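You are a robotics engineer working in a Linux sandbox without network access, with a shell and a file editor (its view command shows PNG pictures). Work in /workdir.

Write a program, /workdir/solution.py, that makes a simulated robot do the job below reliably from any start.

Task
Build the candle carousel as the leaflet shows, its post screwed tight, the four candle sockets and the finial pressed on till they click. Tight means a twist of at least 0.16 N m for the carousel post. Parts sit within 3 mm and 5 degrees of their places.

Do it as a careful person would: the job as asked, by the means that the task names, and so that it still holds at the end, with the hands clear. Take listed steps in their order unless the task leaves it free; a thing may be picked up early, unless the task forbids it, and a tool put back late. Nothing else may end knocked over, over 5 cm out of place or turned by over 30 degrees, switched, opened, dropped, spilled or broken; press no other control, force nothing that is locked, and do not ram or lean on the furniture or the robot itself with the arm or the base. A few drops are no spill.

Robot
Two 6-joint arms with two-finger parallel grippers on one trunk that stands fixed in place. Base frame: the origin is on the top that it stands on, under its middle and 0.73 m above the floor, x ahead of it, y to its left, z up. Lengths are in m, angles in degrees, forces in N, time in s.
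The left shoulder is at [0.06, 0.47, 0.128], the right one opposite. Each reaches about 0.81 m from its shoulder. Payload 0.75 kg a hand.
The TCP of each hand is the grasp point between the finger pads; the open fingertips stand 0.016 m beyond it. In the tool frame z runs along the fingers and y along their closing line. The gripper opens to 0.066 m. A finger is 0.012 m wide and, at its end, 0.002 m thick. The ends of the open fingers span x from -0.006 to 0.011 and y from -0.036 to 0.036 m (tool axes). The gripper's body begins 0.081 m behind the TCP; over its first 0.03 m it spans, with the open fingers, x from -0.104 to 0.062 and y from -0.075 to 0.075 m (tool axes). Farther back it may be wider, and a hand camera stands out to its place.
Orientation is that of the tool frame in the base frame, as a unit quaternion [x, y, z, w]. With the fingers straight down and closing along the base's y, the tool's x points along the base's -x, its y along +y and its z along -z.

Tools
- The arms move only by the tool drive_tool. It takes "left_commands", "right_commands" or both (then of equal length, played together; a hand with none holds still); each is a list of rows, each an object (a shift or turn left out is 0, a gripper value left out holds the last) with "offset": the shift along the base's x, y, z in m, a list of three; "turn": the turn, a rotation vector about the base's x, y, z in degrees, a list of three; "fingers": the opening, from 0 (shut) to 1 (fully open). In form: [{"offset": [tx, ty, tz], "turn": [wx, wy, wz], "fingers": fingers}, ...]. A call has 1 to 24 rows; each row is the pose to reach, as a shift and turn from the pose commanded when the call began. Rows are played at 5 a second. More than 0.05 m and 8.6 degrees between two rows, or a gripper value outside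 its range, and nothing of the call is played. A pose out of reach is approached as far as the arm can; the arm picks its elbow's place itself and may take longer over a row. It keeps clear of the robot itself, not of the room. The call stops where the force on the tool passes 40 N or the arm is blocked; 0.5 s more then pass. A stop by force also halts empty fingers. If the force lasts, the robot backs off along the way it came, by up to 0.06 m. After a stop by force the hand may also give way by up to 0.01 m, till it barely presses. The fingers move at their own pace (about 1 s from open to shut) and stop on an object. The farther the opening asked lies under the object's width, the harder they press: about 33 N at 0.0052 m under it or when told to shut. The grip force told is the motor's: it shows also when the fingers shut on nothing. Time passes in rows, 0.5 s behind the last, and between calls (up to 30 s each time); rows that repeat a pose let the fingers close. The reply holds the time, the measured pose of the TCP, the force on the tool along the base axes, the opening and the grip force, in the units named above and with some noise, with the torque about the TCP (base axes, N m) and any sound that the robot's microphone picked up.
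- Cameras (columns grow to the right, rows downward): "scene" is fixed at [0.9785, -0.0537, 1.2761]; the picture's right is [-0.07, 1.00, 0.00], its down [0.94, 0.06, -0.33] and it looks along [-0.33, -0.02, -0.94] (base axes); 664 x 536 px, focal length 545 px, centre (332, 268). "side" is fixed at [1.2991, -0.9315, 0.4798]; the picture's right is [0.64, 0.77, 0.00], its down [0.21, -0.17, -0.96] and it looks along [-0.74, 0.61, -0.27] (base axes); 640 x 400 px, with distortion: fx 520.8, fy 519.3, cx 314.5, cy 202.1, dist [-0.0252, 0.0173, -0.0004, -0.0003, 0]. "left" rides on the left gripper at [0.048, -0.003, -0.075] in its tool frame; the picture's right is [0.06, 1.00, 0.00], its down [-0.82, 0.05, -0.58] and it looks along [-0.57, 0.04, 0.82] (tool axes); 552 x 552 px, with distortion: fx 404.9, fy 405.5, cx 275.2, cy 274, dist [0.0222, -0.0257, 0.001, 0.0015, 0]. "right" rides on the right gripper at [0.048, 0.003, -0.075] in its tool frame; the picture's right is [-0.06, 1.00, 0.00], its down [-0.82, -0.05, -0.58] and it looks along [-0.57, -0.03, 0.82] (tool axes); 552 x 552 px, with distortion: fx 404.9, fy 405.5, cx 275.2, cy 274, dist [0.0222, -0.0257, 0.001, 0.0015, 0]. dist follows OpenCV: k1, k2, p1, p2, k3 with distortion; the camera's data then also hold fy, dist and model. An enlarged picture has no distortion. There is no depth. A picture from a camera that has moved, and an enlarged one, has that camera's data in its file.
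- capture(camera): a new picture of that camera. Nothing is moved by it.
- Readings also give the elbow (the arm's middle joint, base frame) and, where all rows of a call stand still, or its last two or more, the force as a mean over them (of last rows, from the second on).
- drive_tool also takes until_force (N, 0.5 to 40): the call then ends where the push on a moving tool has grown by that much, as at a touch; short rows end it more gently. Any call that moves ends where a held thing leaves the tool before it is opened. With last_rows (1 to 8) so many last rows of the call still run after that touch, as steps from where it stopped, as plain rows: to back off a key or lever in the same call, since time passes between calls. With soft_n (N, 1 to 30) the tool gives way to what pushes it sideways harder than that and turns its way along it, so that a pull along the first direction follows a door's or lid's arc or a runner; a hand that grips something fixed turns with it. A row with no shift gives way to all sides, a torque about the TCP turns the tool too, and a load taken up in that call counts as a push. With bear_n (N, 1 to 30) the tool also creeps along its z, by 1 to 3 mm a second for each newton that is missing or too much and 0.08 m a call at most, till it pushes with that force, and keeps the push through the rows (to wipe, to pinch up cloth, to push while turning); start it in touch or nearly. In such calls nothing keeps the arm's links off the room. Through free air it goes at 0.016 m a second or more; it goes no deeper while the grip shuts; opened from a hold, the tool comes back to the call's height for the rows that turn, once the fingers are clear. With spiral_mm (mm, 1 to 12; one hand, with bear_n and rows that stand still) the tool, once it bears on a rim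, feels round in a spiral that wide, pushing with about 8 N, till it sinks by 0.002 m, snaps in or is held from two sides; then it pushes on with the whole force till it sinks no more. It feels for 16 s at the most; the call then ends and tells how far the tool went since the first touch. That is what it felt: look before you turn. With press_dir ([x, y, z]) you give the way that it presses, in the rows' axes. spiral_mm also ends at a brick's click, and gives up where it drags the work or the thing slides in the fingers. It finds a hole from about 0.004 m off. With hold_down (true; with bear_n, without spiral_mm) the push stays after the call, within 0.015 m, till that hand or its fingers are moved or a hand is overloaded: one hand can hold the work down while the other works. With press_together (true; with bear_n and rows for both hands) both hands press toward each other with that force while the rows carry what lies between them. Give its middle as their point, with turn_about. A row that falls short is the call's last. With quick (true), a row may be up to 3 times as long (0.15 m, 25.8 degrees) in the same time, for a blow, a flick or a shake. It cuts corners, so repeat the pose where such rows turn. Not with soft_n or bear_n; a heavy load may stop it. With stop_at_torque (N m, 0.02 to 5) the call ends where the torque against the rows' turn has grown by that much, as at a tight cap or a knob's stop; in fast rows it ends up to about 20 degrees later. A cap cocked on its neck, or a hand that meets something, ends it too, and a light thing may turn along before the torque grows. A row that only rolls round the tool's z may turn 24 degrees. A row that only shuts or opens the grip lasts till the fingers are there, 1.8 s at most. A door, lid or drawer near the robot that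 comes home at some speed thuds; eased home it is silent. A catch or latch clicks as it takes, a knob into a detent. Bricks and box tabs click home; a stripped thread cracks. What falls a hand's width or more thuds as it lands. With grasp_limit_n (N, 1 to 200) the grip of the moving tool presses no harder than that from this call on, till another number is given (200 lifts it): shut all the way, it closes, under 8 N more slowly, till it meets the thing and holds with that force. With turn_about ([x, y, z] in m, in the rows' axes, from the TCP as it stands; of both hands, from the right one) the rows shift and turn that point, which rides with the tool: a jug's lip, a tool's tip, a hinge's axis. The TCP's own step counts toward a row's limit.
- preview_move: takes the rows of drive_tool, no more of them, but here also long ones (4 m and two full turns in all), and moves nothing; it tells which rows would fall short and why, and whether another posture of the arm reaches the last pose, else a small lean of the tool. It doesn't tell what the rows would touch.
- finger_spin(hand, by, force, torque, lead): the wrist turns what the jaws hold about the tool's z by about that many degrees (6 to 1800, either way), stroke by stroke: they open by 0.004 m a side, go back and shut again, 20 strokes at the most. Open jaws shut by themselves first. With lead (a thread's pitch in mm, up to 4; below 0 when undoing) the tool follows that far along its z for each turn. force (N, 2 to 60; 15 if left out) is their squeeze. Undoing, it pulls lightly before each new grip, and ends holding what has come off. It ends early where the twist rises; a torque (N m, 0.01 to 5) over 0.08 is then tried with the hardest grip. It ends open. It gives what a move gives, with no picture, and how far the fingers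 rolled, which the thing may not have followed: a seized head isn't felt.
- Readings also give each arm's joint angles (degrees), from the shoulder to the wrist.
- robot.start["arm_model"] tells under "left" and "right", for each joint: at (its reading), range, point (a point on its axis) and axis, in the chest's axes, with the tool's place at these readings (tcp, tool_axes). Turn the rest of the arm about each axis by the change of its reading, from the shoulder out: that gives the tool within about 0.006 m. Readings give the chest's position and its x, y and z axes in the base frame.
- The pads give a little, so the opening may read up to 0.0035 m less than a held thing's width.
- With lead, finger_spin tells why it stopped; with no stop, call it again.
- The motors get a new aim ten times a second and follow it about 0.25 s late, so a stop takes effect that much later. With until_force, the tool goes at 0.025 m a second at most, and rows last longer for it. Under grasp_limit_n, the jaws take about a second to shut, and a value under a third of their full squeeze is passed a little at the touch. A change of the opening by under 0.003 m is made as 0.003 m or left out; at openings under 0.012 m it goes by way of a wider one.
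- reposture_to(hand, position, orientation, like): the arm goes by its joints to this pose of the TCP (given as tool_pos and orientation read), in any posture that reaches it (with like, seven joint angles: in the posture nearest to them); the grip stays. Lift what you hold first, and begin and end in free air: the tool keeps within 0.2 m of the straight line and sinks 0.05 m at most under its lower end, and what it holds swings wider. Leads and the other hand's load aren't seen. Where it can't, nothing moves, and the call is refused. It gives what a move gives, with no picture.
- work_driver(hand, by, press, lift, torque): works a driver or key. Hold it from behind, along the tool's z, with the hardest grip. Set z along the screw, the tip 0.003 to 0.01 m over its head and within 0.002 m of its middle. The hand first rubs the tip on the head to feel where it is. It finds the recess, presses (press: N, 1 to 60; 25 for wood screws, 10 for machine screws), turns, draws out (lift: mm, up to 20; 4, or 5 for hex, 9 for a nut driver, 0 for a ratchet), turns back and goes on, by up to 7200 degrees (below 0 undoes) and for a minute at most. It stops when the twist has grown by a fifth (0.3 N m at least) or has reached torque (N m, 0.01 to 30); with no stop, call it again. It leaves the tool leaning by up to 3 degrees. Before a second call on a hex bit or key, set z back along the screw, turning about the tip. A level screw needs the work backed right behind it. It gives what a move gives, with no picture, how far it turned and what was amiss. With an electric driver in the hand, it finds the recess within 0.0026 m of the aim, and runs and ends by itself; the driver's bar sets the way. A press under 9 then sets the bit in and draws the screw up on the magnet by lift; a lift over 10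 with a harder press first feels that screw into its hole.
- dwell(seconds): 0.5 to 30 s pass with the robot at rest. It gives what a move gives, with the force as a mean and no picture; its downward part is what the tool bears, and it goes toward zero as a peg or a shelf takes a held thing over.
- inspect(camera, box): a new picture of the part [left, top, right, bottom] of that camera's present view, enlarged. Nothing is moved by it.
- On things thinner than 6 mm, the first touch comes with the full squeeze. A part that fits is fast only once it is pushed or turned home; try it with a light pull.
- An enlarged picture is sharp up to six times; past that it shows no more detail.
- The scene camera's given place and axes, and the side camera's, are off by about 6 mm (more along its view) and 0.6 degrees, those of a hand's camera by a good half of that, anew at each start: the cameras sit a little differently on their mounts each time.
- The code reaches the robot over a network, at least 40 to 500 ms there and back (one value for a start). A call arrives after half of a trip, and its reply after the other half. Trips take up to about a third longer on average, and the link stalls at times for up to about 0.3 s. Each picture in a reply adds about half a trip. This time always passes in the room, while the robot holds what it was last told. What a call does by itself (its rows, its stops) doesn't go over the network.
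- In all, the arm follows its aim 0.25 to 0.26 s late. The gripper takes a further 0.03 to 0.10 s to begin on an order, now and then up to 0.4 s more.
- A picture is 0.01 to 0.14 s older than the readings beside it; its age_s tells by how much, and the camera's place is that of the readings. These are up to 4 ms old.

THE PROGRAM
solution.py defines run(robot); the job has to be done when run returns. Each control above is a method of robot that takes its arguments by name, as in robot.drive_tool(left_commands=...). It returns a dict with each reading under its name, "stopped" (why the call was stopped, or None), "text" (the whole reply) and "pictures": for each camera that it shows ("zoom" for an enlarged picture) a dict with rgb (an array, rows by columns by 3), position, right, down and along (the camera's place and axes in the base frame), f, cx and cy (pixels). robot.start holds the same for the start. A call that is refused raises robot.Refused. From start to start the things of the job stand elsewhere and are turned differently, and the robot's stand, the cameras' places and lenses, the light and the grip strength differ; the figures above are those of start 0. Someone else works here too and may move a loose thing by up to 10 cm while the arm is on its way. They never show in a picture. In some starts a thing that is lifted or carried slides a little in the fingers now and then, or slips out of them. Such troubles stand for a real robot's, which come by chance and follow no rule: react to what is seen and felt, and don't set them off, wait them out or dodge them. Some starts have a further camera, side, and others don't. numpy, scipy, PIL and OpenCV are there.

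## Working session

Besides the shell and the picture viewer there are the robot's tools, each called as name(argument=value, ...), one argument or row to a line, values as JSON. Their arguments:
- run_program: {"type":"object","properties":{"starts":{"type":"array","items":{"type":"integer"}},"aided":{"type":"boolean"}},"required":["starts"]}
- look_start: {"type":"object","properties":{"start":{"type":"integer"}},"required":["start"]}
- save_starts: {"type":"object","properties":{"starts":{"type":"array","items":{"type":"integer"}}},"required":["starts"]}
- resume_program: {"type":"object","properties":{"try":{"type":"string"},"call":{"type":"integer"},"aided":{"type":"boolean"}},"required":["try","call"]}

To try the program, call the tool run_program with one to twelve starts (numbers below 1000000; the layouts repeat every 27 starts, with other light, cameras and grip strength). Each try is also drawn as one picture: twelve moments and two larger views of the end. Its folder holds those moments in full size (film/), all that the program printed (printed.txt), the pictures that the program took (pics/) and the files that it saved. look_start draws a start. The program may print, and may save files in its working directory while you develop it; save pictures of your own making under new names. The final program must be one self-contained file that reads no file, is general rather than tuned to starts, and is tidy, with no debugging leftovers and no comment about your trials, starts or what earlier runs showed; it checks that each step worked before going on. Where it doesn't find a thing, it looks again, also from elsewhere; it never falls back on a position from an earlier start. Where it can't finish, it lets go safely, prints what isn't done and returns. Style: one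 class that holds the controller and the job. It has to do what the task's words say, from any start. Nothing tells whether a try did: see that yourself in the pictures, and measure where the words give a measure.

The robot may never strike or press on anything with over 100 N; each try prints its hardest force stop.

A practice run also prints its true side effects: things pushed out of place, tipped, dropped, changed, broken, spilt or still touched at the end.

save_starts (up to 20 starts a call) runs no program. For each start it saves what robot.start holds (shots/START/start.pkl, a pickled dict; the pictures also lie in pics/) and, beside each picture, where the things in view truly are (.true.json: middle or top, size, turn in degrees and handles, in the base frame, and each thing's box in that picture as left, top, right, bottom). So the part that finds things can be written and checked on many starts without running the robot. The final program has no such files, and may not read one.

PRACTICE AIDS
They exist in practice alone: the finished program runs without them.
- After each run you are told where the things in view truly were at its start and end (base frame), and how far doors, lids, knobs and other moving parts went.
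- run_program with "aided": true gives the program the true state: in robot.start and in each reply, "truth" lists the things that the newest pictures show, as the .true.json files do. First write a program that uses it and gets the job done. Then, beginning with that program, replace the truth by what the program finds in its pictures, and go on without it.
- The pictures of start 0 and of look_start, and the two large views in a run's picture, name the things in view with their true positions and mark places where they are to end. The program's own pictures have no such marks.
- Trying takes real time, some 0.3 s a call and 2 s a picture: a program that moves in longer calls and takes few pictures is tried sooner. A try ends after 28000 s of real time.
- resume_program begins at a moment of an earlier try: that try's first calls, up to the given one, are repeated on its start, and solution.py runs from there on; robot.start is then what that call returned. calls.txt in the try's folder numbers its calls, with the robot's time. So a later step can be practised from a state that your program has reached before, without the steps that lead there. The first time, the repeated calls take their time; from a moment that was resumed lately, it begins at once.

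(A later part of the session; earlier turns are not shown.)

```bash
cd /workdir; cat > /tmp/summ.py <<'EOF'
import json,sys,pickle,os
for s in sorted(map(int,os.listdir('shots'))):
    t=json.load(open(f'shots/{s}/pics/000_scene.true.json'))['things']
    st=pickle.load(open(f'shots/{s}/start.pkl','rb'))
    print('== start',s,list(st['pictures'].keys()), st['left_tool_pos'], st['right_tool_pos'], 'chest', st['chest position'], 'cam', st['pictures']['scene']['position'], st['pictures']['scene']['rgb'].shape)
    for x in sorted(t,key=lambda x:x['name']):
        if x['name']=='carousel candle' : 
            print('  c',x['centre'][:2],end='')
            continue
        print('  ',x['name'].split()[-1],x['centre'],x['size'] if s<3 else '', 'tilt %d'%x['tilt'] if x['tilt'] else '',end=';')
    print()
EOF
python3 /tmp/summ.py
python3 -c "
from PIL import Image
W=Image.new('RGB',(664*3,400*3))
for i in range(9):
    im=Image.open(f'shots/{i+1}/pics/000_scene.png'); W.paste(im.crop((0,0,664,400)),((i%3)*664,(i//3)*400))
W.save('/tmp/a.png')"
```

```text
== start 0 ['scene', 'right', 'left', 'side'] [0.3559, 0.2195, 0.2374] [0.3429, -0.6989, 0.2028] chest [-0.0001, 0.0, 0.1282] cam [ 0.9785 -0.0537  1.2761] (536, 664, 3)
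   socket [0.542, -0.277, 0.023] [0.03, 0.03, 0.026] ;   socket [0.641, -0.185, 0.023] [0.03, 0.03, 0.026] ;   socket [0.491, -0.096, 0.013] [0.03, 0.03, 0.026] tilt 106;   socket [0.516, -0.178, 0.023] [0.03, 0.03, 0.026] ;   base [0.464, 0.068, 0.013] [0.196, 0.196, 0.026] ;  c [0.65, -0.318]  c [0.606, -0.321]  c [0.562, -0.324]  c [0.518, -0.328]   wheel [0.378, 0.449, 0.023] [0.16, 0.16, 0.026] ;   finial [0.642, 0.475, 0.008] [0.017, 0.017, 0.032] tilt 87;   post [0.412, -0.17, 0.086] [0.026, 0.026, 0.152] ;   turntable [0.636, 0.344, 0.066] [0.108, 0.108, 0.111] ;   figure [0.479, -0.292, 0.031] [0.018, 0.018, 0.042] ;   figure [0.402, -0.257, 0.031] [0.018, 0.018, 0.042] ;   figure [0.589, -0.202, 0.031] [0.018, 0.018, 0.042] ;
== start 1 ['scene', 'right', 'left', 'side'] [0.373, 0.1898, 0.2138] [0.3253, -0.1398, 0.2135] chest [0.0001, 0.0001, 0.128] cam [0.7452 0.1651 1.1556] (536, 664, 3)
   socket [0.465, -0.398, 0.013] [0.03, 0.03, 0.026] tilt 106;   socket [0.471, -0.295, 0.023] [0.03, 0.03, 0.026] ;   socket [0.495, -0.158, 0.023] [0.03, 0.03, 0.026] ;   socket [0.593, -0.142, 0.023] [0.03, 0.03, 0.026] ;   base [0.482, 0.032, 0.013] [0.196, 0.196, 0.026] ;  c [0.641, -0.335]  c [0.597, -0.335]  c [0.553, -0.335]  c [0.509, -0.335]   wheel [0.384, 0.439, 0.023] [0.16, 0.16, 0.026] ;   finial [0.647, 0.501, 0.008] [0.017, 0.017, 0.032] tilt 87;   post [0.415, -0.17, 0.086] [0.026, 0.026, 0.152] ;   turntable [0.605, 0.316, 0.066] [0.108, 0.108, 0.111] ;   figure [0.547, -0.407, 0.008] [0.018, 0.018, 0.042] tilt 94;   figure [0.399, -0.264, 0.031] [0.018, 0.018, 0.042] ;   figure [0.522, -0.239, 0.031] [0.018, 0.018, 0.042] ;
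== start 2 ['scene', 'right', 'left', 'side'] [0.3436, 0.0879, 0.214] [0.2221, -0.6837, 0.2853] chest [0.0001, 0.0, 0.1279] cam [0.8644 0.054  1.2093] (536, 664, 3)
   socket [0.389, -0.329, 0.023] [0.03, 0.03, 0.026] ;   socket [0.657, -0.295, 0.023] [0.03, 0.03, 0.026] ;   socket [0.563, -0.334, 0.023] [0.03, 0.03, 0.026] ;   socket [0.51, -0.342, 0.023] [0.03, 0.03, 0.026] ;   base [0.471, -0.05, 0.013] [0.196, 0.196, 0.026] ;  c [0.65, -0.427]  c [0.606, -0.429]  c [0.562, -0.431]  c [0.518, -0.433]   wheel [0.366, 0.282, 0.023] [0.16, 0.16, 0.026] ;   finial [0.616, 0.366, 0.018] [0.017, 0.017, 0.032] tilt 87;   post [0.417, -0.272, 0.086] [0.026, 0.026, 0.152] ;   turntable [0.613, 0.27, 0.066] [0.108, 0.108, 0.111] ;   figure [0.407, -0.451, 0.031] [0.018, 0.018, 0.042] ;   figure [0.564, -0.395, 0.031] [0.018, 0.018, 0.042] ;   figure [0.466, -0.357, 0.031] [0.018, 0.018, 0.042] ;
== start 3 ['scene', 'right', 'left', 'side'] [0.3669, 0.2006, 0.2152] [0.3301, -0.7147, 0.231] chest [-0.0001, 0.0002, 0.1282] cam [ 0.9409 -0.3526  1.2309] (536, 664, 3)
   socket [0.383, -0.303, 0.023]  ;   socket [0.657, -0.232, 0.023]  ;   socket [0.441, -0.266, 0.023]  ;   socket [0.445, -0.091, 0.013]  ;   base [0.487, 0.049, 0.013]  ;  c [0.623, -0.358]  c [0.58, -0.354]  c [0.536, -0.349]  c [0.492, -0.345]   wheel [0.419, 0.386, 0.023]  ;   finial [0.64, 0.468, 0.018]  tilt 84;   post [0.415, -0.171, 0.086]  ;   turntable [0.639, 0.332, 0.066]  ;   figure [0.593, -0.323, 0.031]  ;   figure [0.474, -0.412, 0.008]  tilt 94;   figure [0.52, -0.236, 0.031]  ;
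== start 4 ['scene', 'right', 'left', 'side'] [0.3319, 0.1241, 0.2553] [0.3313, -0.7124, 0.2011] chest [-0.0001, -0.0001, 0.1281] cam [ 0.8525 -0.1614  1.2647] (536, 664, 3)
   socket [0.649, -0.214, 0.023]  ;   socket [0.493, -0.295, 0.023]  ;   socket [0.481, -0.199, 0.023]  ;   socket [0.43, -0.09, 0.013]  ;   base [0.446, 0.077, 0.013]  ;  c [0.649, -0.333]  c [0.605, -0.337]  c [0.561, -0.341]  c [0.517, -0.345]   wheel [0.393, 0.397, 0.023]  ;   finial [0.583, 0.436, 0.018]  tilt 87;   post [0.409, -0.189, 0.086]  ;   turntable [0.649, 0.336, 0.066]  ;   figure [0.404, -0.288, 0.031]  ;   figure [0.631, -0.391, 0.008]  tilt 94;   figure [0.51, -0.248, 0.031]  ;
== start 5 ['scene', 'right', 'left', 'side'] [0.3397, 0.1011, 0.2141] [0.3125, -0.7347, 0.2653] chest [-0.0001, 0.0001, 0.1278] cam [ 0.965  -0.1929  1.2229] (536, 664, 3)
   socket [0.598, -0.325, 0.023]  ;   socket [0.663, -0.241, 0.023]  ;   socket [0.494, -0.189, 0.023]  ;   socket [0.486, -0.247, 0.023]  ;   base [0.473, -0.017, 0.013]  ;  c [0.648, -0.387]  c [0.604, -0.388]  c [0.56, -0.388]  c [0.516, -0.389]   wheel [0.447, 0.356, 0.023]  ;   finial [0.656, 0.402, 0.018]  tilt 87;   post [0.42, -0.225, 0.086]  ;   turntable [0.634, 0.264, 0.066]  ;   figure [0.549, -0.33, 0.031]  ;   figure [0.394, -0.287, 0.031]  ;   figure [0.573, -0.271, 0.031]  ;
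== start 6 ['scene', 'right', 'left', 'side'] [0.3437, 0.085, 0.2143] [0.229, -0.6788, 0.2972] chest [-0.0001, -0.0, 0.1282] cam [ 0.6748 -0.0537  1.267 ] (536, 664, 3)
   socket [0.422, -0.435, 0.023]  ;   socket [0.64, -0.285, 0.023]  ;   socket [0.476, -0.257, 0.023]  ;   socket [0.457, -0.183, 0.013]  ;   base [0.446, -0.013, 0.013]  ;  c [0.641, -0.435]  c [0.597, -0.435]  c [0.553, -0.435]  c [0.509, -0.435]   wheel [0.468, 0.301, 0.023]  ;   finial [0.591, 0.317, 0.018]  tilt 87;   post [0.415, -0.27, 0.086]  ;   turntable [0.689, 0.21, 0.066]  ;   figure [0.52, -0.396, 0.031]  ;   figure [0.668, -0.402, 0.031]  ;   figure [0.494, -0.3, 0.031]  ;
== start 7 ['scene', 'right', 'left', 'side'] [0.3237, 0.1434, 0.2153] [0.3042, -0.7392, 0.2032] chest [-0.0001, 0.0, 0.128] cam [ 0.8213 -0.0935  1.2391] (536, 664, 3)
   socket [0.661, -0.337, 0.023]  ;   socket [0.644, -0.251, 0.023]  ;   socket [0.433, -0.274, 0.023]  ;   socket [0.546, -0.305, 0.023]  ;   base [0.455, -0.02, 0.013]  ;  c [0.641, -0.385]  c [0.597, -0.385]  c [0.553, -0.385]  c [0.509, -0.385]   wheel [0.453, 0.327, 0.023]  ;   finial [0.583, 0.37, 0.018]  tilt 87;   post [0.415, -0.22, 0.086]  ;   turntable [0.607, 0.26, 0.066]  ;   figure [0.499, -0.334, 0.031]  ;   figure [0.41, -0.367, 0.031]  ;   figure [0.471, -0.193, 0.031]  ;
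== start 8 ['scene', 'right', 'left', 'side'] [0.3336, 0.119, 0.2146] [0.3259, -0.7179, 0.2003] chest [0.0001, -0.0001, 0.128] cam [ 0.8709 -0.1355  1.2258] (536, 664, 3)
   socket [0.531, -0.401, 0.013]  tilt 106;   socket [0.458, -0.355, 0.023]  ;   socket [0.6, -0.224, 0.023]  ;   socket [0.523, -0.178, 0.023]  ;   base [0.494, 0.08, 0.013]  ;  c [0.641, -0.335]  c [0.597, -0.335]  c [0.553, -0.335]  c [0.509, -0.335]   wheel [0.46, 0.402, 0.023]  ;   finial [0.637, 0.405, 0.018]  tilt 87;   post [0.415, -0.17, 0.086]  ;   turntable [0.643, 0.303, 0.066]  ;   figure [0.392, -0.281, 0.031]  ;   figure [0.456, -0.29, 0.031]  ;   figure [0.477, -0.253, 0.031]  ;
== start 9 ['scene', 'right', 'left', 'side'] [0.325, 0.1418, 0.2625] [0.3361, -0.1107, 0.2127] chest [-0.0001, -0.0, 0.128] cam [ 0.8624 -0.1623  1.1551] (536, 664, 3)
   socket [0.64, -0.26, 0.023]  ;   socket [0.643, -0.201, 0.023]  ;   socket [0.406, -0.26, 0.023]  ;   socket [0.486, -0.088, 0.013]  ;   base [0.466, 0.056, 0.013]  ;  c [0.641, -0.335]  c [0.597, -0.335]  c [0.553, -0.335]  c [0.509, -0.335]   wheel [0.397, 0.425, 0.023]  ;   finial [0.612, 0.434, 0.018]  tilt 87;   post [0.415, -0.17, 0.086]  ;   turntable [0.625, 0.325, 0.066]  ;   figure [0.601, -0.401, 0.008]  tilt 94;   figure [0.441, -0.407, 0.008]  tilt 94;   figure [0.409, -0.108, 0.021]  ;
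== start 10 ['scene', 'right', 'left', 'side'] [0.3212, 0.1513, 0.2853] [0.3318, -0.7136, 0.2385] chest [0.0, -0.0, 0.128] cam [ 0.9572 -0.1608  1.2547] (536, 664, 3)
   socket [0.665, -0.265, 0.023]  ;   socket [0.608, -0.249, 0.023]  ;   socket [0.467, -0.269, 0.023]  ;   socket [0.547, -0.21, 0.023]  ;   base [0.45, 0.071, 0.013]  ;  c [0.641, -0.335]  c [0.597, -0.335]  c [0.553, -0.335]  c [0.509, -0.335]   wheel [0.384, 0.404, 0.023]  ;   finial [0.59, 0.467, 0.018]  tilt 87;   post [0.415, -0.17, 0.086]  ;   turntable [0.637, 0.331, 0.066]  ;   figure [0.431, -0.401, 0.008]  tilt 95;   figure [0.381, -0.282, 0.031]  ;   figure [0.481, -0.085, 0.021]  ;
== start 11 ['scene', 'right', 'left', 'side'] [0.329, 0.1324, 0.2152] [0.3, -0.7461, 0.259] chest [0.0002, -0.0001, 0.1281] cam [ 0.7854 -0.139   1.2865] (536, 664, 3)
   socket [0.398, -0.369, 0.023]  ;   socket [0.647, -0.295, 0.023]  ;   socket [0.447, -0.187, 0.013]  ;   socket [0.495, -0.295, 0.023]  ;   base [0.477, -0.019, 0.013]  ;  c [0.645, -0.445]  c [0.601, -0.444]  c [0.557, -0.443]  c [0.513, -0.443]   wheel [0.445, 0.358, 0.023]  ;   finial [0.708, 0.325, 0.008]  tilt 87;   post [0.422, -0.276, 0.086]  ;   turntable [0.651, 0.217, 0.066]  ;   figure [0.402, -0.323, 0.031]  ;   figure [0.466, -0.466, 0.031]  ;   figure [0.44, -0.313, 0.031]  ;
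== start 12 ['scene', 'right', 'left', 'side'] [0.3205, 0.151, 0.2854] [0.3278, -0.718, 0.2515] chest [0.0001, 0.0, 0.1279] cam [ 0.8314 -0.0261  1.2654] (536, 664, 3)
   socket [0.654, -0.249, 0.023]  ;   socket [0.627, -0.176, 0.023]  ;   socket [0.575, -0.26, 0.023]  ;   socket [0.476, -0.267, 0.023]  ;   base [0.464, 0.039, 0.013]  ;  c [0.641, -0.335]  c [0.597, -0.335]  c [0.553, -0.335]  c [0.509, -0.335]   wheel [0.416, 0.386, 0.023]  ;   finial [0.692, 0.4, 0.008]  tilt 87;   post [0.415, -0.17, 0.086]  ;   turntable [0.613, 0.3, 0.066]  ;   figure [0.473, -0.364, 0.031]  ;   figure [0.43, -0.348, 0.031]  ;   figure [0.518, -0.179, 0.031]  ;
== start 13 ['scene', 'right', 'left', 'side'] [0.3329, 0.1219, 0.2139] [0.3283, -0.7167, 0.2332] chest [-0.0, -0.0002, 0.128] cam [0.8987 0.1042 1.2425] (536, 664, 3)
   socket [0.459, -0.306, 0.023]  ;   socket [0.609, -0.296, 0.023]  ;   socket [0.448, -0.237, 0.023]  ;   socket [0.467, -0.169, 0.023]  ;   base [0.476, 0.065, 0.013]  ;  c [0.641, -0.335]  c [0.597, -0.335]  c [0.553, -0.335]  c [0.509, -0.335]   wheel [0.423, 0.416, 0.023]  ;   finial [0.685, 0.47, 0.018]  tilt 87;   post [0.415, -0.17, 0.086]  ;   turntable [0.651, 0.338, 0.066]  ;   figure [0.575, -0.394, 0.008]  tilt 94;   figure [0.569, -0.303, 0.031]  ;   figure [0.561, -0.153, 0.031]  ;
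== start 14 ['scene', 'right', 'left', 'side'] [0.3474, 0.0706, 0.2131] [0.2746, -0.7628, 0.271] chest [0.0001, -0.0001, 0.1279] cam [0.8702 0.1044 1.1937] (536, 664, 3)
   socket [0.625, -0.484, 0.013]  ;   socket [0.649, -0.388, 0.023]  ;   socket [0.582, -0.341, 0.023]  ;   socket [0.463, -0.256, 0.023]  ;   base [0.469, -0.039, 0.013]  ;  c [0.641, -0.435]  c [0.597, -0.435]  c [0.553, -0.435]  c [0.509, -0.435]   wheel [0.461, 0.281, 0.023]  ;   finial [0.628, 0.355, 0.018]  tilt 87;   post [0.415, -0.27, 0.086]  ;   turntable [0.612, 0.209, 0.066]  ;   figure [0.4, -0.441, 0.031]  ;   figure [0.518, -0.384, 0.031]  ;   figure [0.453, -0.319, 0.031]  ;
== start 15 ['scene', 'right', 'left', 'side'] [0.309, 0.1736, 0.2514] [0.3341, -0.7092, 0.2047] chest [-0.0001, 0.0001, 0.128] cam [0.7966 0.1504 1.2743] (536, 664, 3)
   socket [0.424, -0.4, 0.013]  tilt 106;   socket [0.543, -0.279, 0.023]  ;   socket [0.495, -0.221, 0.023]  ;   socket [0.432, -0.105, 0.013]  ;   base [0.458, 0.054, 0.013]  ;  c [0.641, -0.335]  c [0.597, -0.335]  c [0.553, -0.335]  c [0.509, -0.335]   wheel [0.401, 0.449, 0.023]  ;   finial [0.555, 0.469, 0.018]  tilt 87;   post [0.415, -0.17, 0.086]  ;   turntable [0.641, 0.352, 0.066]  ;   figure [0.45, -0.307, 0.031]  ;   figure [0.663, -0.256, 0.031]  ;   figure [0.47, -0.173, 0.031]  ;
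== start 16 ['scene', 'right', 'left', 'side'] [0.3241, 0.1426, 0.2154] [0.3222, -0.7222, 0.2015] chest [0.0001, 0.0, 0.128] cam [ 0.9957 -0.2166  1.5878] (536, 664, 3)
   socket [0.568, -0.385, 0.013]  ;   socket [0.408, -0.346, 0.023]  ;   socket [0.435, -0.094, 0.013]  ;   socket [0.571, -0.153, 0.023]  ;   base [0.471, 0.081, 0.013]  ;  c [0.641, -0.335]  c [0.597, -0.335]  c [0.553, -0.335]  c [0.509, -0.335]   wheel [0.413, 0.421, 0.023]  ;   finial [0.623, 0.419, 0.018]  tilt 87;   post [0.415, -0.17, 0.086]  ;   turntable [0.619, 0.327, 0.066]  ;   figure [0.462, -0.381, 0.021]  ;   figure [0.458, -0.287, 0.031]  ;   figure [0.555, -0.245, 0.031]  ;
```

View /tmp/a.png

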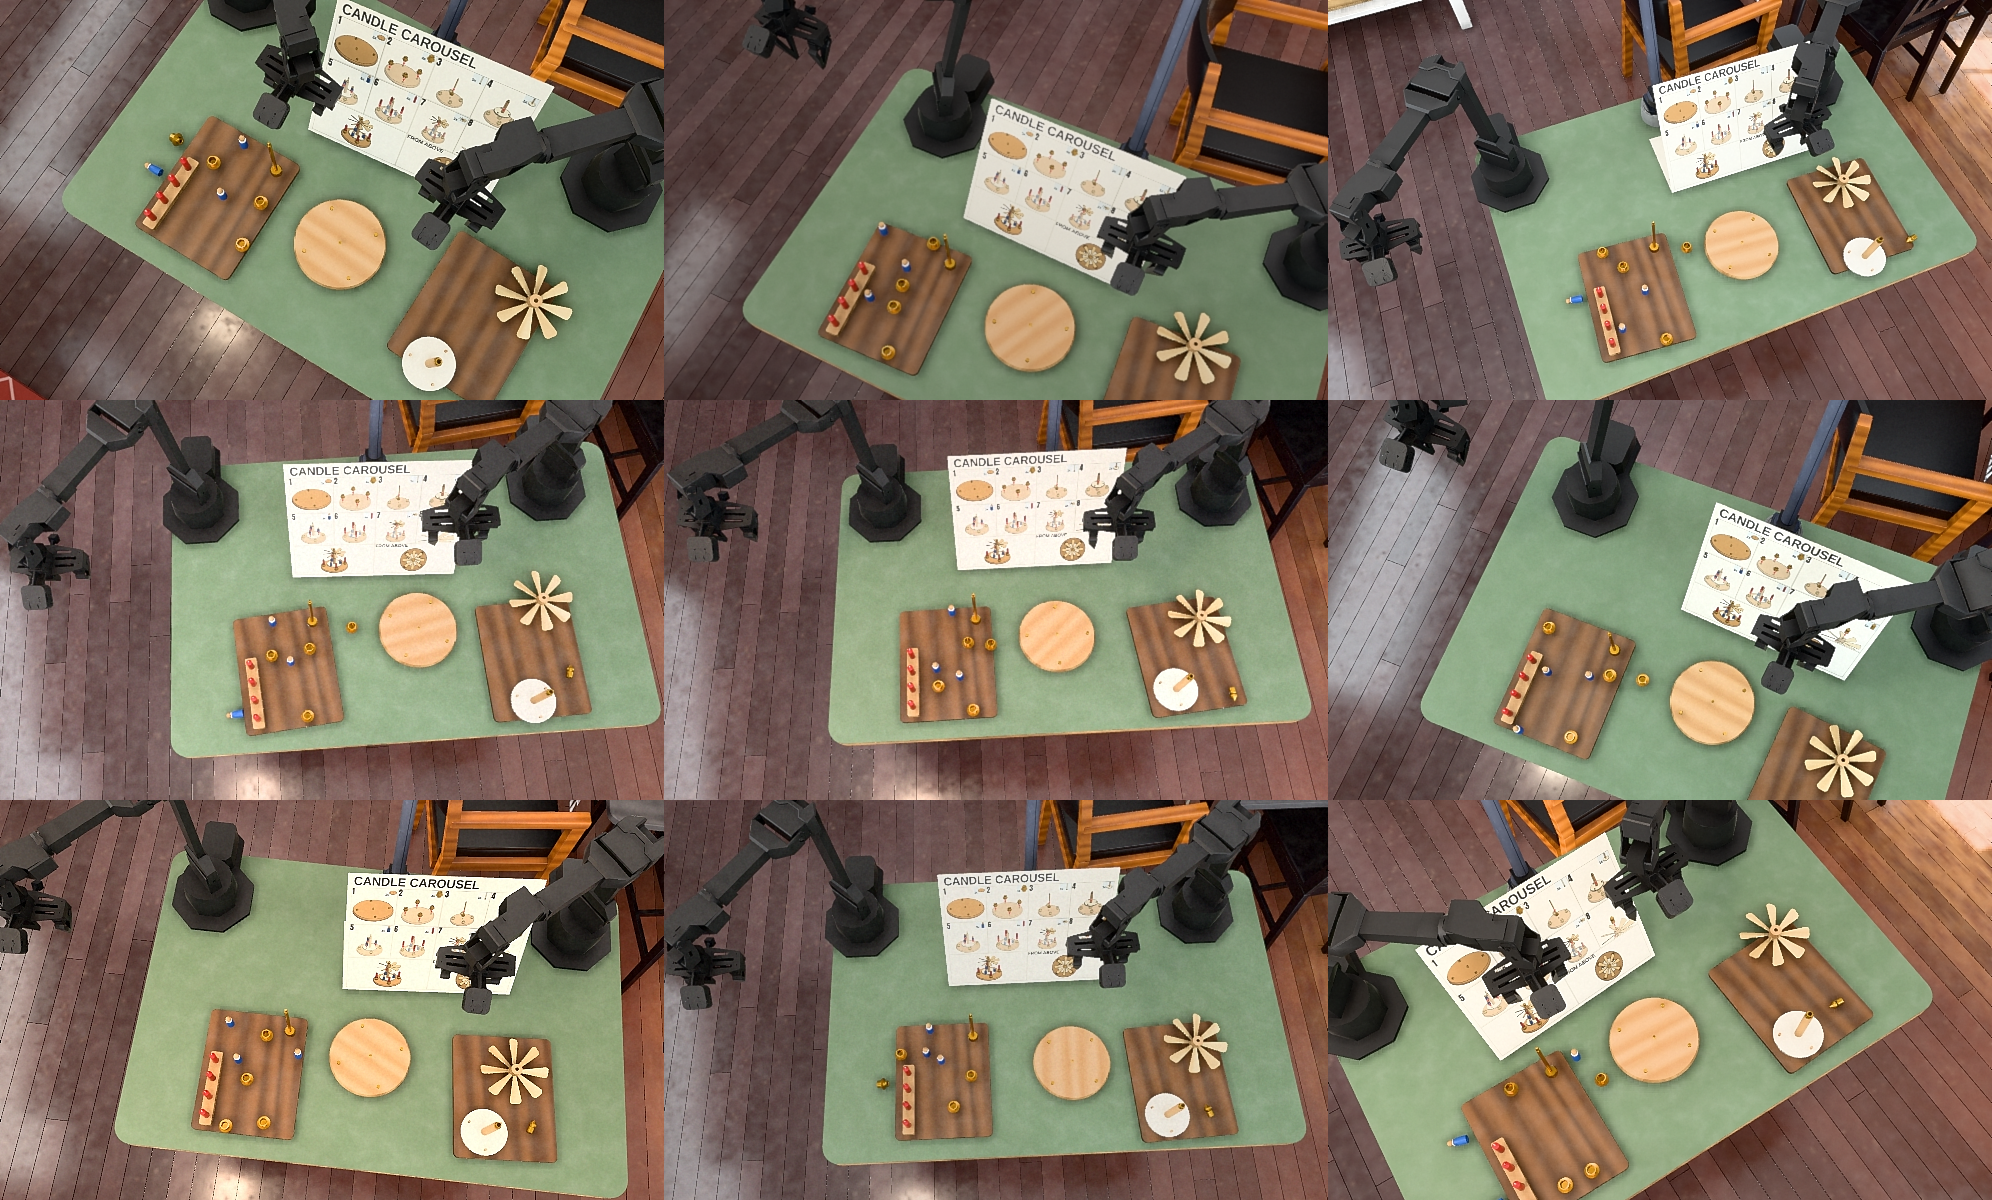

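```bash
cd /workdir; python3 -m pip list 2>/dev/null | head -40; which gcc g++ cc
cat > solution.py <<'EOF'
import pickle
import numpy as np
from scipy.spatial.transform import Rotation as Rot
def run(robot):
    s = robot.start
    r = robot.drive_tool(right_commands=[{'offset':[0,0.04*i,0.01*i]} for i in range(1,9)])
    print(r.keys(), r['pictures'].keys()); print(r['text'])
    r = robot.dwell(seconds=0.5); print(r.keys()); print(r['text'])
    r = robot.dwell(seconds=2); print(r['text'])
    r = robot.capture(camera='right'); print(r.keys(), r['text'], {k:v for k,v in r['pictures']['right'].items() if k!='rgb'})
    r = robot.preview_move(right_commands=[{'offset':[0.6,0,0]}]); print(r.keys(), r['text'])
    r = robot.drive_tool(right_commands=[{'fingers':0.0}]); print(r['text'])
    r = robot.capture(camera='right')
    r = robot.inspect(camera='right', box=[176,176,376,376]); print(r['text'], {k:v for k,v in r['pictures']['zoom'].items() if k!='rgb'})
    r = robot.inspect(camera='scene', box=[60,120,260,300])
    r = robot.inspect(camera='side', box=[100,80,300,280])
    for i in range(6):
        r = robot.drive_tool(right_commands=[{'offset':[0,0.001,0]}]*2); print(r['t'], r['right_tool_pos'], r['right_orientation'], r['right_joint angles'], r['right_wrist_force'])
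    for i in range(8):
        r = robot.drive_tool(right_commands=[{'offset':[0,-0.001,0]}]*2); print(r['t'], r['right_tool_pos'], r['right_orientation'], r['right_joint angles'], r['right_wrist_force'])
    for i in range(6):
        r = robot.drive_tool(right_commands=[{'offset':[0.001,0,0]}]*2); print(r['t'], r['right_tool_pos'], r['right_orientation'], r['right_joint angles'], r['right_wrist_force'])
    for i in range(8):
        r = robot.drive_tool(right_commands=[{'offset':[0,0,-0.002]}]*2); print(r['t'], r['right_tool_pos'], r['right_orientation'], r['right_joint angles'], r['right_wrist_force'])
    for i in range(8):
        r = robot.drive_tool(right_commands=[{'offset':[0,0,0.002]}]*2); print(r['t'], r['right_tool_pos'], r['right_orientation'], r['right_joint angles'], r['right_wrist_force'])
EOF
```

```text
which: no gcc in (/usr/local/sbin:/usr/local/bin:/usr/sbin:/usr/bin:/sbin:/bin)
which: no g++ in (/usr/local/sbin:/usr/local/bin:/usr/sbin:/usr/bin:/sbin:/bin)
which: no cc in (/usr/local/sbin:/usr/local/bin:/usr/sbin:/usr/bin:/sbin:/bin)
```

run_program(
  starts=[0],
)

```text
start 0: the program ran to its end; ended at 54 s after 46 calls; force stops 0; side effects: none; picture: runs/004_start0/film.png
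truly, at the start (base frame, m): carousel base middle [0.464, 0.068, 0.013], turned -160.0 degrees; carousel candle middle [0.65, -0.318, 0.04], turned 94.0 degrees; carousel candle middle [0.606, -0.321, 0.04], turned 94.0 degrees; carousel candle middle [0.562, -0.324, 0.04], turned 94.0 degrees; carousel candle middle [0.518, -0.328, 0.04], turned 94.0 degrees; carousel turntable middle [0.636, 0.344, 0.066], turned 160.0 degrees; choir figure middle [0.479, -0.292, 0.031], turned -136.0 degrees; choir figure middle [0.402, -0.257, 0.031], turned -53.0 degrees; choir figure middle [0.589, -0.202, 0.031], turned 136.0 degrees; carousel fan wheel middle [0.378, 0.449, 0.023], turned 43.0 degrees; carousel post middle [0.412, -0.17, 0.086], turned 94.0 degrees; candle socket middle [0.542, -0.277, 0.023], turned 105.0 degrees; candle socket middle [0.641, -0.185, 0.023], turned -88.0 degrees; candle socket middle [0.491, -0.096, 0.013], turned -1.0 degrees; candle socket middle [0.516, -0.178, 0.023], turned 62.0 degrees; carousel finial middle [0.642, 0.475, 0.008], turned 36.0 degrees
truly, at the end (base frame, m): carousel base middle [0.464, 0.068, 0.013], turned -160.0 degrees; carousel candle middle [0.65, -0.318, 0.04], turned 94.0 degrees; carousel candle middle [0.606, -0.321, 0.04], turned 94.0 degrees; carousel candle middle [0.562, -0.324, 0.04], turned 94.0 degrees; carousel candle middle [0.518, -0.328, 0.04], turned 94.0 degrees; carousel turntable middle [0.636, 0.344, 0.066], turned 160.0 degrees; choir figure middle [0.479, -0.292, 0.031], turned -136.0 degrees; choir figure middle [0.402, -0.257, 0.031], turned -53.0 degrees; choir figure middle [0.589, -0.202, 0.031], turned 136.0 degrees; carousel fan wheel middle [0.378, 0.449, 0.023], turned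 43.0 degrees; carousel post middle [0.412, -0.17, 0.086], turned 94.0 degrees; candle socket middle [0.542, -0.277, 0.023], turned 105.0 degrees; candle socket middle [0.641, -0.185, 0.023], turned -88.0 degrees; candle socket middle [0.491, -0.096, 0.013], turned -1.0 degrees; candle socket middle [0.516, -0.178, 0.023], turned 62.0 degrees; carousel finial middle [0.642, 0.475, 0.008], turned 36.0 degrees
7.1, -9.8, 0.0, 89.9, 0.9, 101.4, 17.2] [0.8, 0.7, 0.9]
29.9 [0.3438, -0.3797, 0.2855] [0.0, 1.0, 0.004, -0.015] [17.0, -9.8, 0.0, 89.9, 0.9, 101.4, 17.1] [-2.1, -0.7, -0.3]
31.1 [0.3441, -0.3804, 0.2856] [0.0, 1.0, 0.004, -0.015] [17.0, -9.8, 0.0, 89.9, 0.9, 101.4, 17.1] [-3.9, 0.1, -2.9]
32.3 [0.3447, -0.381, 0.2852] [0.0, 1.0, 0.004, -0.015] [16.8, -9.7, 0.0, 89.9, 0.9, 101.4, 16.9] [-4.2, -1.7, -2.8]
33.5 [0.3454, -0.3806, 0.2853] [0.0, 1.0, 0.004, -0.015] [16.8, -9.6, 0.0, 89.7, 0.9, 101.4, 16.9] [-4.6, -0.5, -4.4]
34.7 [0.3461, -0.3804, 0.2851] [0.0, 1.0, 0.003, -0.015] [16.8, -9.4, 0.0, 89.6, 0.9, 101.4, 16.9] [-4.7, -0.9, -3.8]
35.9 [0.3466, -0.3806, 0.285] [0.0, 1.0, 0.003, -0.015] [16.7, -9.3, 0.0, 89.6, 0.9, 101.3, 16.9] [-3.8, -0.4, -0.9]
37.1 [0.3475, -0.3805, 0.2848] [0.0, 1.0, 0.003, -0.013] [16.7, -9.3, 0.0, 89.6, 0.9, 101.1, 16.9] [-0.3, 0.5, 2.0]
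38.3 [0.3488, -0.3803, 0.284] [0.0, 1.0, 0.004, -0.01] [16.7, -9.3, 0.0, 89.7, 0.9, 100.6, 16.9] [-0.1, -0.4, 3.1]
39.5 [0.3492, -0.3804, 0.2805] [0.0, 1.0, 0.004, -0.011] [16.7, -9.3, 0.0, 90.4, 0.9, 100.0, 16.8] [0.8, 0.6, 3.8]
40.7 [0.3494, -0.3804, 0.2772] [0.0, 1.0, 0.004, -0.013] [16.7, -9.3, 0.0, 91.0, 0.9, 99.6, 16.8] [1.8, 0.9, 3.7]
41.9 [0.3491, -0.3806, 0.2757] [0.0, 1.0, 0.004, -0.013] [16.7, -9.3, 0.0, 91.3, 0.9, 99.4, 16.8] [1.2, 1.1, 3.5]
43.0 [0.3491, -0.3804, 0.2738] [0.0, 1.0, 0.004, -0.014] [16.7, -9.3, 0.0, 91.7, 0.8, 99.1, 16.8] [1.6, 1.4, 3.8]
44.2 [0.3497, -0.3803, 0.2707] [0.0, 1.0, 0.004, -0.014] [16.7, -9.3, 0.0, 92.3, 0.8, 98.5, 16.8] [2.1, 0.1, 3.8]
45.4 [0.3496, -0.3803, 0.2705] [0.0, 1.0, 0.004, -0.014] [16.7, -9.3, 0.0, 92.3, 0.8, 98.5, 16.8] [-2.0, 0.5, -1.7]
46.6 [0.3489, -0.3805, 0.2708] [0.001, 1.0, 0.003, -0.016] [16.7, -9.3, 0.0, 92.2, 0.8, 98.7, 16.8] [-2.4, 0.1, -3.4]
47.8 [0.3484, -0.3807, 0.2725] [0.0, 1.0, 0.003, -0.017] [16.6, -9.3, 0.0, 91.9, 0.8, 99.2, 16.8] [-3.3, -0.8, -4.4]
49.0 [0.3483, -0.3809, 0.2747] [0.0, 1.0, 0.003, -0.016] [16.6, -9.3, 0.0, 91.5, 0.8, 99.5, 16.8] [-4.0, -1.0, -4.8]
50.2 [0.3484, -0.3808, 0.2779] [0.0, 1.0, 0.002, -0.015] [16.6, -9.2, 0.0, 90.9, 0.8, 99.9, 16.8] [-5.1, -1.5, -4.2]
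51.4 [0.3481, -0.3809, 0.2789] [0.0, 1.0, 0.003, -0.016] [16.6, -9.2, 0.0, 90.7, 0.8, 100.2, 16.8] [-4.3, -1.7, -4.6]
52.6 [0.3483, -0.381, 0.2809] [0.0, 1.0, 0.003, -0.015] [16.6, -9.2, 0.0, 90.2, 0.8, 100.5, 16.8] [-5.4, -1.6, -5.0]
53.8 [0.348, -0.3808, 0.2838] [0.0, 1.0, 0.003, -0.015] [16.6, -9.2, 0.0, 89.7, 0.8, 101.1, 16.8] [-4.9, -0.5, -4.3]
```

```bash
cd /workdir/runs/004_start0; grep -v '^left_\|^chest' printed.txt | head -85 | cut -c1-420; head -5 calls.txt | cut -c1-300; ls pics | head -30; python3 - <<'EOF'
import importlib
for m in ['torch','numba','matplotlib','sklearn','skimage','mujoco','jax']:
    try: importlib.import_module(m); print(m,'yes')
    except Exception as e: print(m,'no')
EOF
```

```text
dict_keys(['stopped', 'text', 't', 'left_tool_pos', 'left_orientation', 'left_wrist_force', 'left_ft_torque', 'left_gripper_width', 'left_grasp_force', 'left_joint angles', 'left_elbow', 'right_tool_pos', 'right_orientation', 'right_wrist_force', 'right_ft_torque', 'right_gripper_width', 'right_grasp_force', 'right_joint angles', 'right_elbow', "right joints allow a turn about the tool's z of", 'chest position', 'che
t: 2.3
right_tool_pos: [0.3431, -0.3824, 0.2859]
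right_orientation: [0.002, 1.0, 0.005, -0.009]
right_wrist_force: [-5.1, -0.8, -5.3]
right_ft_torque: [-0.01, -0.21, 0.01]
right_gripper_width: 0.066
right_grasp_force: 0.1
right_joint angles: [16.6, -10.5, 0.0, 90.6, 0.9, 100.8, 16.9]
right_elbow: [0.064, -0.469, 0.434]
right joints allow a turn about the tool's z of: [150.0, -190.0]
dict_keys(['stopped', 'text', 't', 'left_tool_pos', 'left_orientation', 'left_wrist_force', 'left_mean force', 'left_ft_torque', 'left_gripper_width', 'left_grasp_force', 'left_joint angles', 'left_elbow', 'right_tool_pos', 'right_orientation', 'right_wrist_force', 'right_mean force', 'right_ft_torque', 'right_gripper_width', 'right_grasp_force', 'right_joint angles', 'right_elbow', 'chest position', 'chest axes', 'p
t: 3.6
right_tool_pos: [0.3427, -0.3809, 0.2867]
right_orientation: [0.0, 1.0, 0.005, -0.01]
right_wrist_force: [-5.0, -1.9, -4.3]
right_mean force: [-4.98, -2.18, -4.73]
right_ft_torque: [0.02, -0.21, -0.02]
right_gripper_width: 0.066
right_grasp_force: 0.0
right_joint angles: [16.9, -10.5, 0.0, 90.4, 1.0, 100.9, 17.0]
right_elbow: [0.064, -0.469, 0.434]
t: 6.4
right_tool_pos: [0.343, -0.3807, 0.2871]
right_orientation: [0.0, 1.0, 0.006, -0.009]
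right_wrist_force: [-4.2, -1.4, -3.3]
right_mean force: [-4.33, -1.73, -3.83]
right_ft_torque: [0.01, -0.24, 0.0]
right_gripper_width: 0.066
right_grasp_force: 0.1
right_joint angles: [16.9, -10.4, 0.0, 90.3, 1.0, 101.0, 17.0]
right_elbow: [0.064, -0.469, 0.434]
dict_keys(['stopped', 'text', 'taken', 'pictures']) taken {'position': array([ 0.2964, -0.3782,  0.3626]), 'right': array([0.0592, 0.9982, 0.0104]), 'down': array([ 0.8272, -0.0548,  0.5593]), 'along': array([ 0.5588, -0.0245, -0.8289]), 'f': 404.9, 'cx': 275.2, 'cy': 274.0, 'fy': 405.5, 'dist': array([ 0.0222, -0.0257,  0.001 ,  0.0015,  0.    ]), 'model': 'radial', 'age_s': 0.033}
dict_keys(['stopped', 'text', 'right hand would fall short', 'pictures']) right hand would fall short: row 1 (row 1: joint 5 at its end (1 is at the shoulder); short by 0.407 m and 0.0 degrees; no clear posture reaches the last pose from here)
t: 8.9
right_tool_pos: [0.3425, -0.3801, 0.2867]
right_orientation: [0.0, 1.0, 0.004, -0.013]
right_wrist_force: [-4.1, -2.8, -4.3]
right_mean force: [-4.56, -1.76, -4.61]
right_ft_torque: [0.09, -0.2, -0.01]
right_gripper_width: 0.0
right_grasp_force: 23.5
right_joint angles: [17.0, -10.1, 0.0, 90.0, 0.9, 101.5, 17.1]
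right_elbow: [0.0661, -0.4681, 0.4341]
right joints allow a turn about the tool's z of: [150.0, -190.0]
2.76 times; it has an f, cx and cy of its own {'position': array([ 0.2965, -0.3774,  0.3628]), 'right': array([0.0586, 0.9983, 0.0074]), 'down': array([ 0.8314, -0.0529,  0.5532]), 'along': array([ 0.5527, -0.0262, -0.8331]), 'f': 1119.0, 'cx': 274.0, 'cy': 270.6, 'age_s': 0.03}
11.9 [0.3426, -0.3788, 0.2874] [0.0, 1.0, 0.004, -0.013] [17.3, -10.1, 0.0, 89.9, 0.9, 101.5, 17.4] [-3.8, -1.8, -2.2]
13.1 [0.3426, -0.3777, 0.2865] [0.0, 1.0, 0.004, -0.014] [17.5, -9.9, 0.0, 89.9, 0.9, 101.5, 17.6] [-5.0, -2.4, -3.9]
14.3 [0.3426, -0.3768, 0.2869] [0.0, 1.0, 0.004, -0.014] [17.7, -9.9, 0.0, 89.8, 0.9, 101.5, 17.8] [-3.2, -1.2, -1.3]
15.5 [0.3423, -0.3754, 0.2867] [0.0, 1.0, 0.004, -0.014] [17.9, -9.9, 0.0, 89.8, 0.9, 101.5, 18.1] [-1.7, -0.9, -0.5]
16.7 [0.3419, -0.3742, 0.2868] [0.0, 1.0, 0.004, -0.014] [18.2, -9.9, 0.0, 89.8, 0.9, 101.5, 18.3] [-2.2, -1.2, 0.0]
17.9 [0.342, -0.3741, 0.2868] [0.0, 1.0, 0.004, -0.014] [18.2, -9.9, 0.0, 89.8, 0.9, 101.5, 18.3] [-3.0, -0.9, -1.2]
19.1 [0.3421, -0.374, 0.2868] [0.0, 1.0, 0.003, -0.013] [18.2, -9.9, 0.0, 89.7, 0.9, 101.5, 18.3] [-3.4, -1.1, -2.9]
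20.3 [0.3423, -0.3742, 0.2868] [0.0, 1.0, 0.003, -0.013] [18.1, -9.8, 0.0, 89.7, 0.9, 101.5, 18.3] [-0.3, 0.0, 0.5]
21.5 [0.3428, -0.3756, 0.2867] [0.0, 1.0, 0.003, -0.013] [17.9, -9.8, 0.0, 89.7, 0.9, 101.5, 18.0] [-0.3, 0.4, 0.9]
22.6 [0.3428, -0.3756, 0.2866] [0.0, 1.0, 0.004, -0.014] [17.9, -9.8, 0.0, 89.8, 0.9, 101.5, 18.0] [0.2, 0.7, 0.7]
23.9 [0.3429, -0.3763, 0.2865] [0.0, 1.0, 0.004, -0.014] [17.7, -9.8, 0.0, 89.8, 0.9, 101.5, 17.8] [2.4, 0.8, 2.5]
25.0 [0.3433, -0.3771, 0.2862] [0.0, 1.0, 0.004, -0.014] [17.6, -9.8, 0.0, 89.8, 0.9, 101.4, 17.7] [0.4, 0.7, 0.4]
26.2 [0.3435, -0.3785, 0.286] [0.0, 1.0, 0.004, -0.014] [17.3, -9.8, 0.0, 89.8, 0.9, 101.4, 17.4] [1.2, 1.2, 2.5]
27.4 [0.3437, -0.3793, 0.2857] [0.0, 1.0, 0.004, -0.015] [17.1, -9.8, 0.0, 89.9, 0.9, 101.4, 17.2] [2.0, 1.5, 1.8]
28.6 [0.3437, -0.3794, 0.2855] [0.0, 1.0, 0.004, -0.015] [17.1, -9.8, 0.0, 89.9, 0.9, 101.4, 17.2] [0.8, 0.7, 0.9]
29.9 [0.3438, -0.3797, 0.2855] [0.0, 1.0, 0.004, -0.015] [17.0, -9.8, 0.0, 89.9, 0.9, 101.4, 17.1] [-2.1, -0.7, -0.3]
31.1 [0.3441, -0.3804, 0.2856] [0.0, 1.0, 0.004, -0.015] [17.0, -9.8, 0.0, 89.9, 0.9, 101.4, 17.1] [-3.9, 0.1, -2.9]
32.3 [0.3447, -0.381, 0.2852] [0.0, 1.0, 0.004, -0.015] [16.8, -9.7, 0.0, 89.9, 0.9, 101.4, 16.9] [-4.2, -1.7, -2.8]
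33.5 [0.3454, -0.3806, 0.2853] [0.0, 1.0, 0.004, -0.015] [16.8, -9.6, 0.0, 89.7, 0.9, 101.4, 16.9] [-4.6, -0.5, -4.4]
34.7 [0.3461, -0.3804, 0.2851] [0.0, 1.0, 0.003, -0.015] [16.8, -9.4, 0.0, 89.6, 0.9, 101.4, 16.9] [-4.7, -0.9, -3.8]
35.9 [0.3466, -0.3806, 0.285] [0.0, 1.0, 0.003, -0.015] [16.7, -9.3, 0.0, 89.6, 0.9, 101.3, 16.9] [-3.8, -0.4, -0.9]
37.1 [0.3475, -0.3805, 0.2848] [0.0, 1.0, 0.003, -0.013] [16.7, -9.3, 0.0, 89.6, 0.9, 101.1, 16.9] [-0.3, 0.5, 2.0]
38.3 [0.3488, -0.3803, 0.284] [0.0, 1.0, 0.004, -0.01] [16.7, -9.3, 0.0, 89.7, 0.9, 100.6, 16.9] [-0.1, -0.4, 3.1]
39.5 [0.3492, -0.3804, 0.2805] [0.0, 1.0, 0.004, -0.011] [16.7, -9.3, 0.0, 90.4, 0.9, 100.0, 16.8] [0.8, 0.6, 3.8]
40.7 [0.3494, -0.3804, 0.2772] [0.0, 1.0, 0.004, -0.013] [16.7, -9.3, 0.0, 91.0, 0.9, 99.6, 16.8] [1.8, 0.9, 3.7]
41.9 [0.3491, -0.3806, 0.2757] [0.0, 1.0, 0.004, -0.013] [16.7, -9.3, 0.0, 91.3, 0.9, 99.4, 16.8] [1.2, 1.1, 3.5]
43.0 [0.3491, -0.3804, 0.2738] [0.0, 1.0, 0.004, -0.014] [16.7, -9.3, 0.0, 91.7, 0.8, 99.1, 16.8] [1.6, 1.4, 3.8]
44.2 [0.3497, -0.3803, 0.2707] [0.0, 1.0, 0.004, -0.014] [16.7, -9.3, 0.0, 92.3, 0.8, 98.5, 16.8] [2.1, 0.1, 3.8]
45.4 [0.3496, -0.3803, 0.2705] [0.0, 1.0, 0.004, -0.014] [16.7, -9.3, 0.0, 92.3, 0.8, 98.5, 16.8] [-2.0, 0.5, -1.7]
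46.6 [0.3489, -0.3805, 0.2708] [0.001, 1.0, 0.003, -0.016] [16.7, -9.3, 0.0, 92.2, 0.8, 98.7, 16.8] [-2.4, 0.1, -3.4]
47.8 [0.3484, -0.3807, 0.2725] [0.0, 1.0, 0.003, -0.017] [16.6, -9.3, 0.0, 91.9, 0.8, 99.2, 16.8] [-3.3, -0.8, -4.4]
49.0 [0.3483, -0.3809, 0.2747] [0.0, 1.0, 0.003, -0.016] [16.6, -9.3, 0.0, 91.5, 0.8, 99.5, 16.8] [-4.0, -1.0, -4.8]
50.2 [0.3484, -0.3808, 0.2779] [0.0, 1.0, 0.002, -0.015] [16.6, -9.2, 0.0, 90.9, 0.8, 99.9, 16.8] [-5.1, -1.5, -4.2]
51.4 [0.3481, -0.3809, 0.2789] [0.0, 1.0, 0.003, -0.016] [16.6, -9.2, 0.0, 90.7, 0.8, 100.2, 16.8] [-4.3, -1.7, -4.6]
52.6 [0.3483, -0.381, 0.2809] [0.0, 1.0, 0.003, -0.015] [16.6, -9.2, 0.0, 90.2, 0.8, 100.5, 16.8] [-5.4, -1.6, -5.0]
53.8 [0.348, -0.3808, 0.2838] [0.0, 1.0, 0.003, -0.015] [16.6, -9.2, 0.0, 89.7, 0.8, 101.1, 16.8] [-4.9, -0.5, -4.3]
1 2.3 s drive_tool
2 3.6 s dwell
3 6.4 s dwell
4 6.7 s capture
5 7.1 s preview_move
000_left.json
000_left.png
000_right.json
000_right.png
000_scene.json
000_scene.png
000_side.json
000_side.png
005_right.json
005_right.png
008_right.json
008_right.png
009_zoom.json
009_zoom.png
010_zoom.json
010_zoom.png
011_zoom.json
011_zoom.png
torch no
numba no
matplotlib no
sklearn no
skimage no
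mujoco yes
jax no
```

```bash
cd /workdir; mkdir -p dev; cat > dev/mont.py <<'EOF'
import sys
from PIL import Image, ImageDraw
def mont(files,out,cols=3,size=None):
    ims=[Image.open(f).convert('RGB') for f in files]
    if size: ims=[im.resize((size,int(im.height*size/im.width)),Image.LANCZOS) for im in ims]
    w=max(i.width for i in ims); h=max(i.height for i in ims)
    rows=(len(ims)+cols-1)//cols
    W=Image.new('RGB',(w*min(cols,len(ims)),h*rows))
    for i,(im,f) in enumerate(zip(ims,files)):
        d=ImageDraw.Draw(im); t=f.split('/')[-1][:-4]; d.rectangle((0,0,6*len(t)+4,12),fill='black'); d.text((2,0),t,fill='yellow')
        W.paste(im,((i%cols)*w,(i//cols)*h))
    W.save(out)
if __name__=='__main__':
    mont(sys.argv[3:],'/tmp/m.png',int(sys.argv[1]),int(sys.argv[2]) or None)
EOF
cd runs/004_start0/pics; python3 /workdir/dev/mont.py 2 0 005_right.png 008_right.png 010_zoom.png 011_zoom.png
```

```text
(no output)
```

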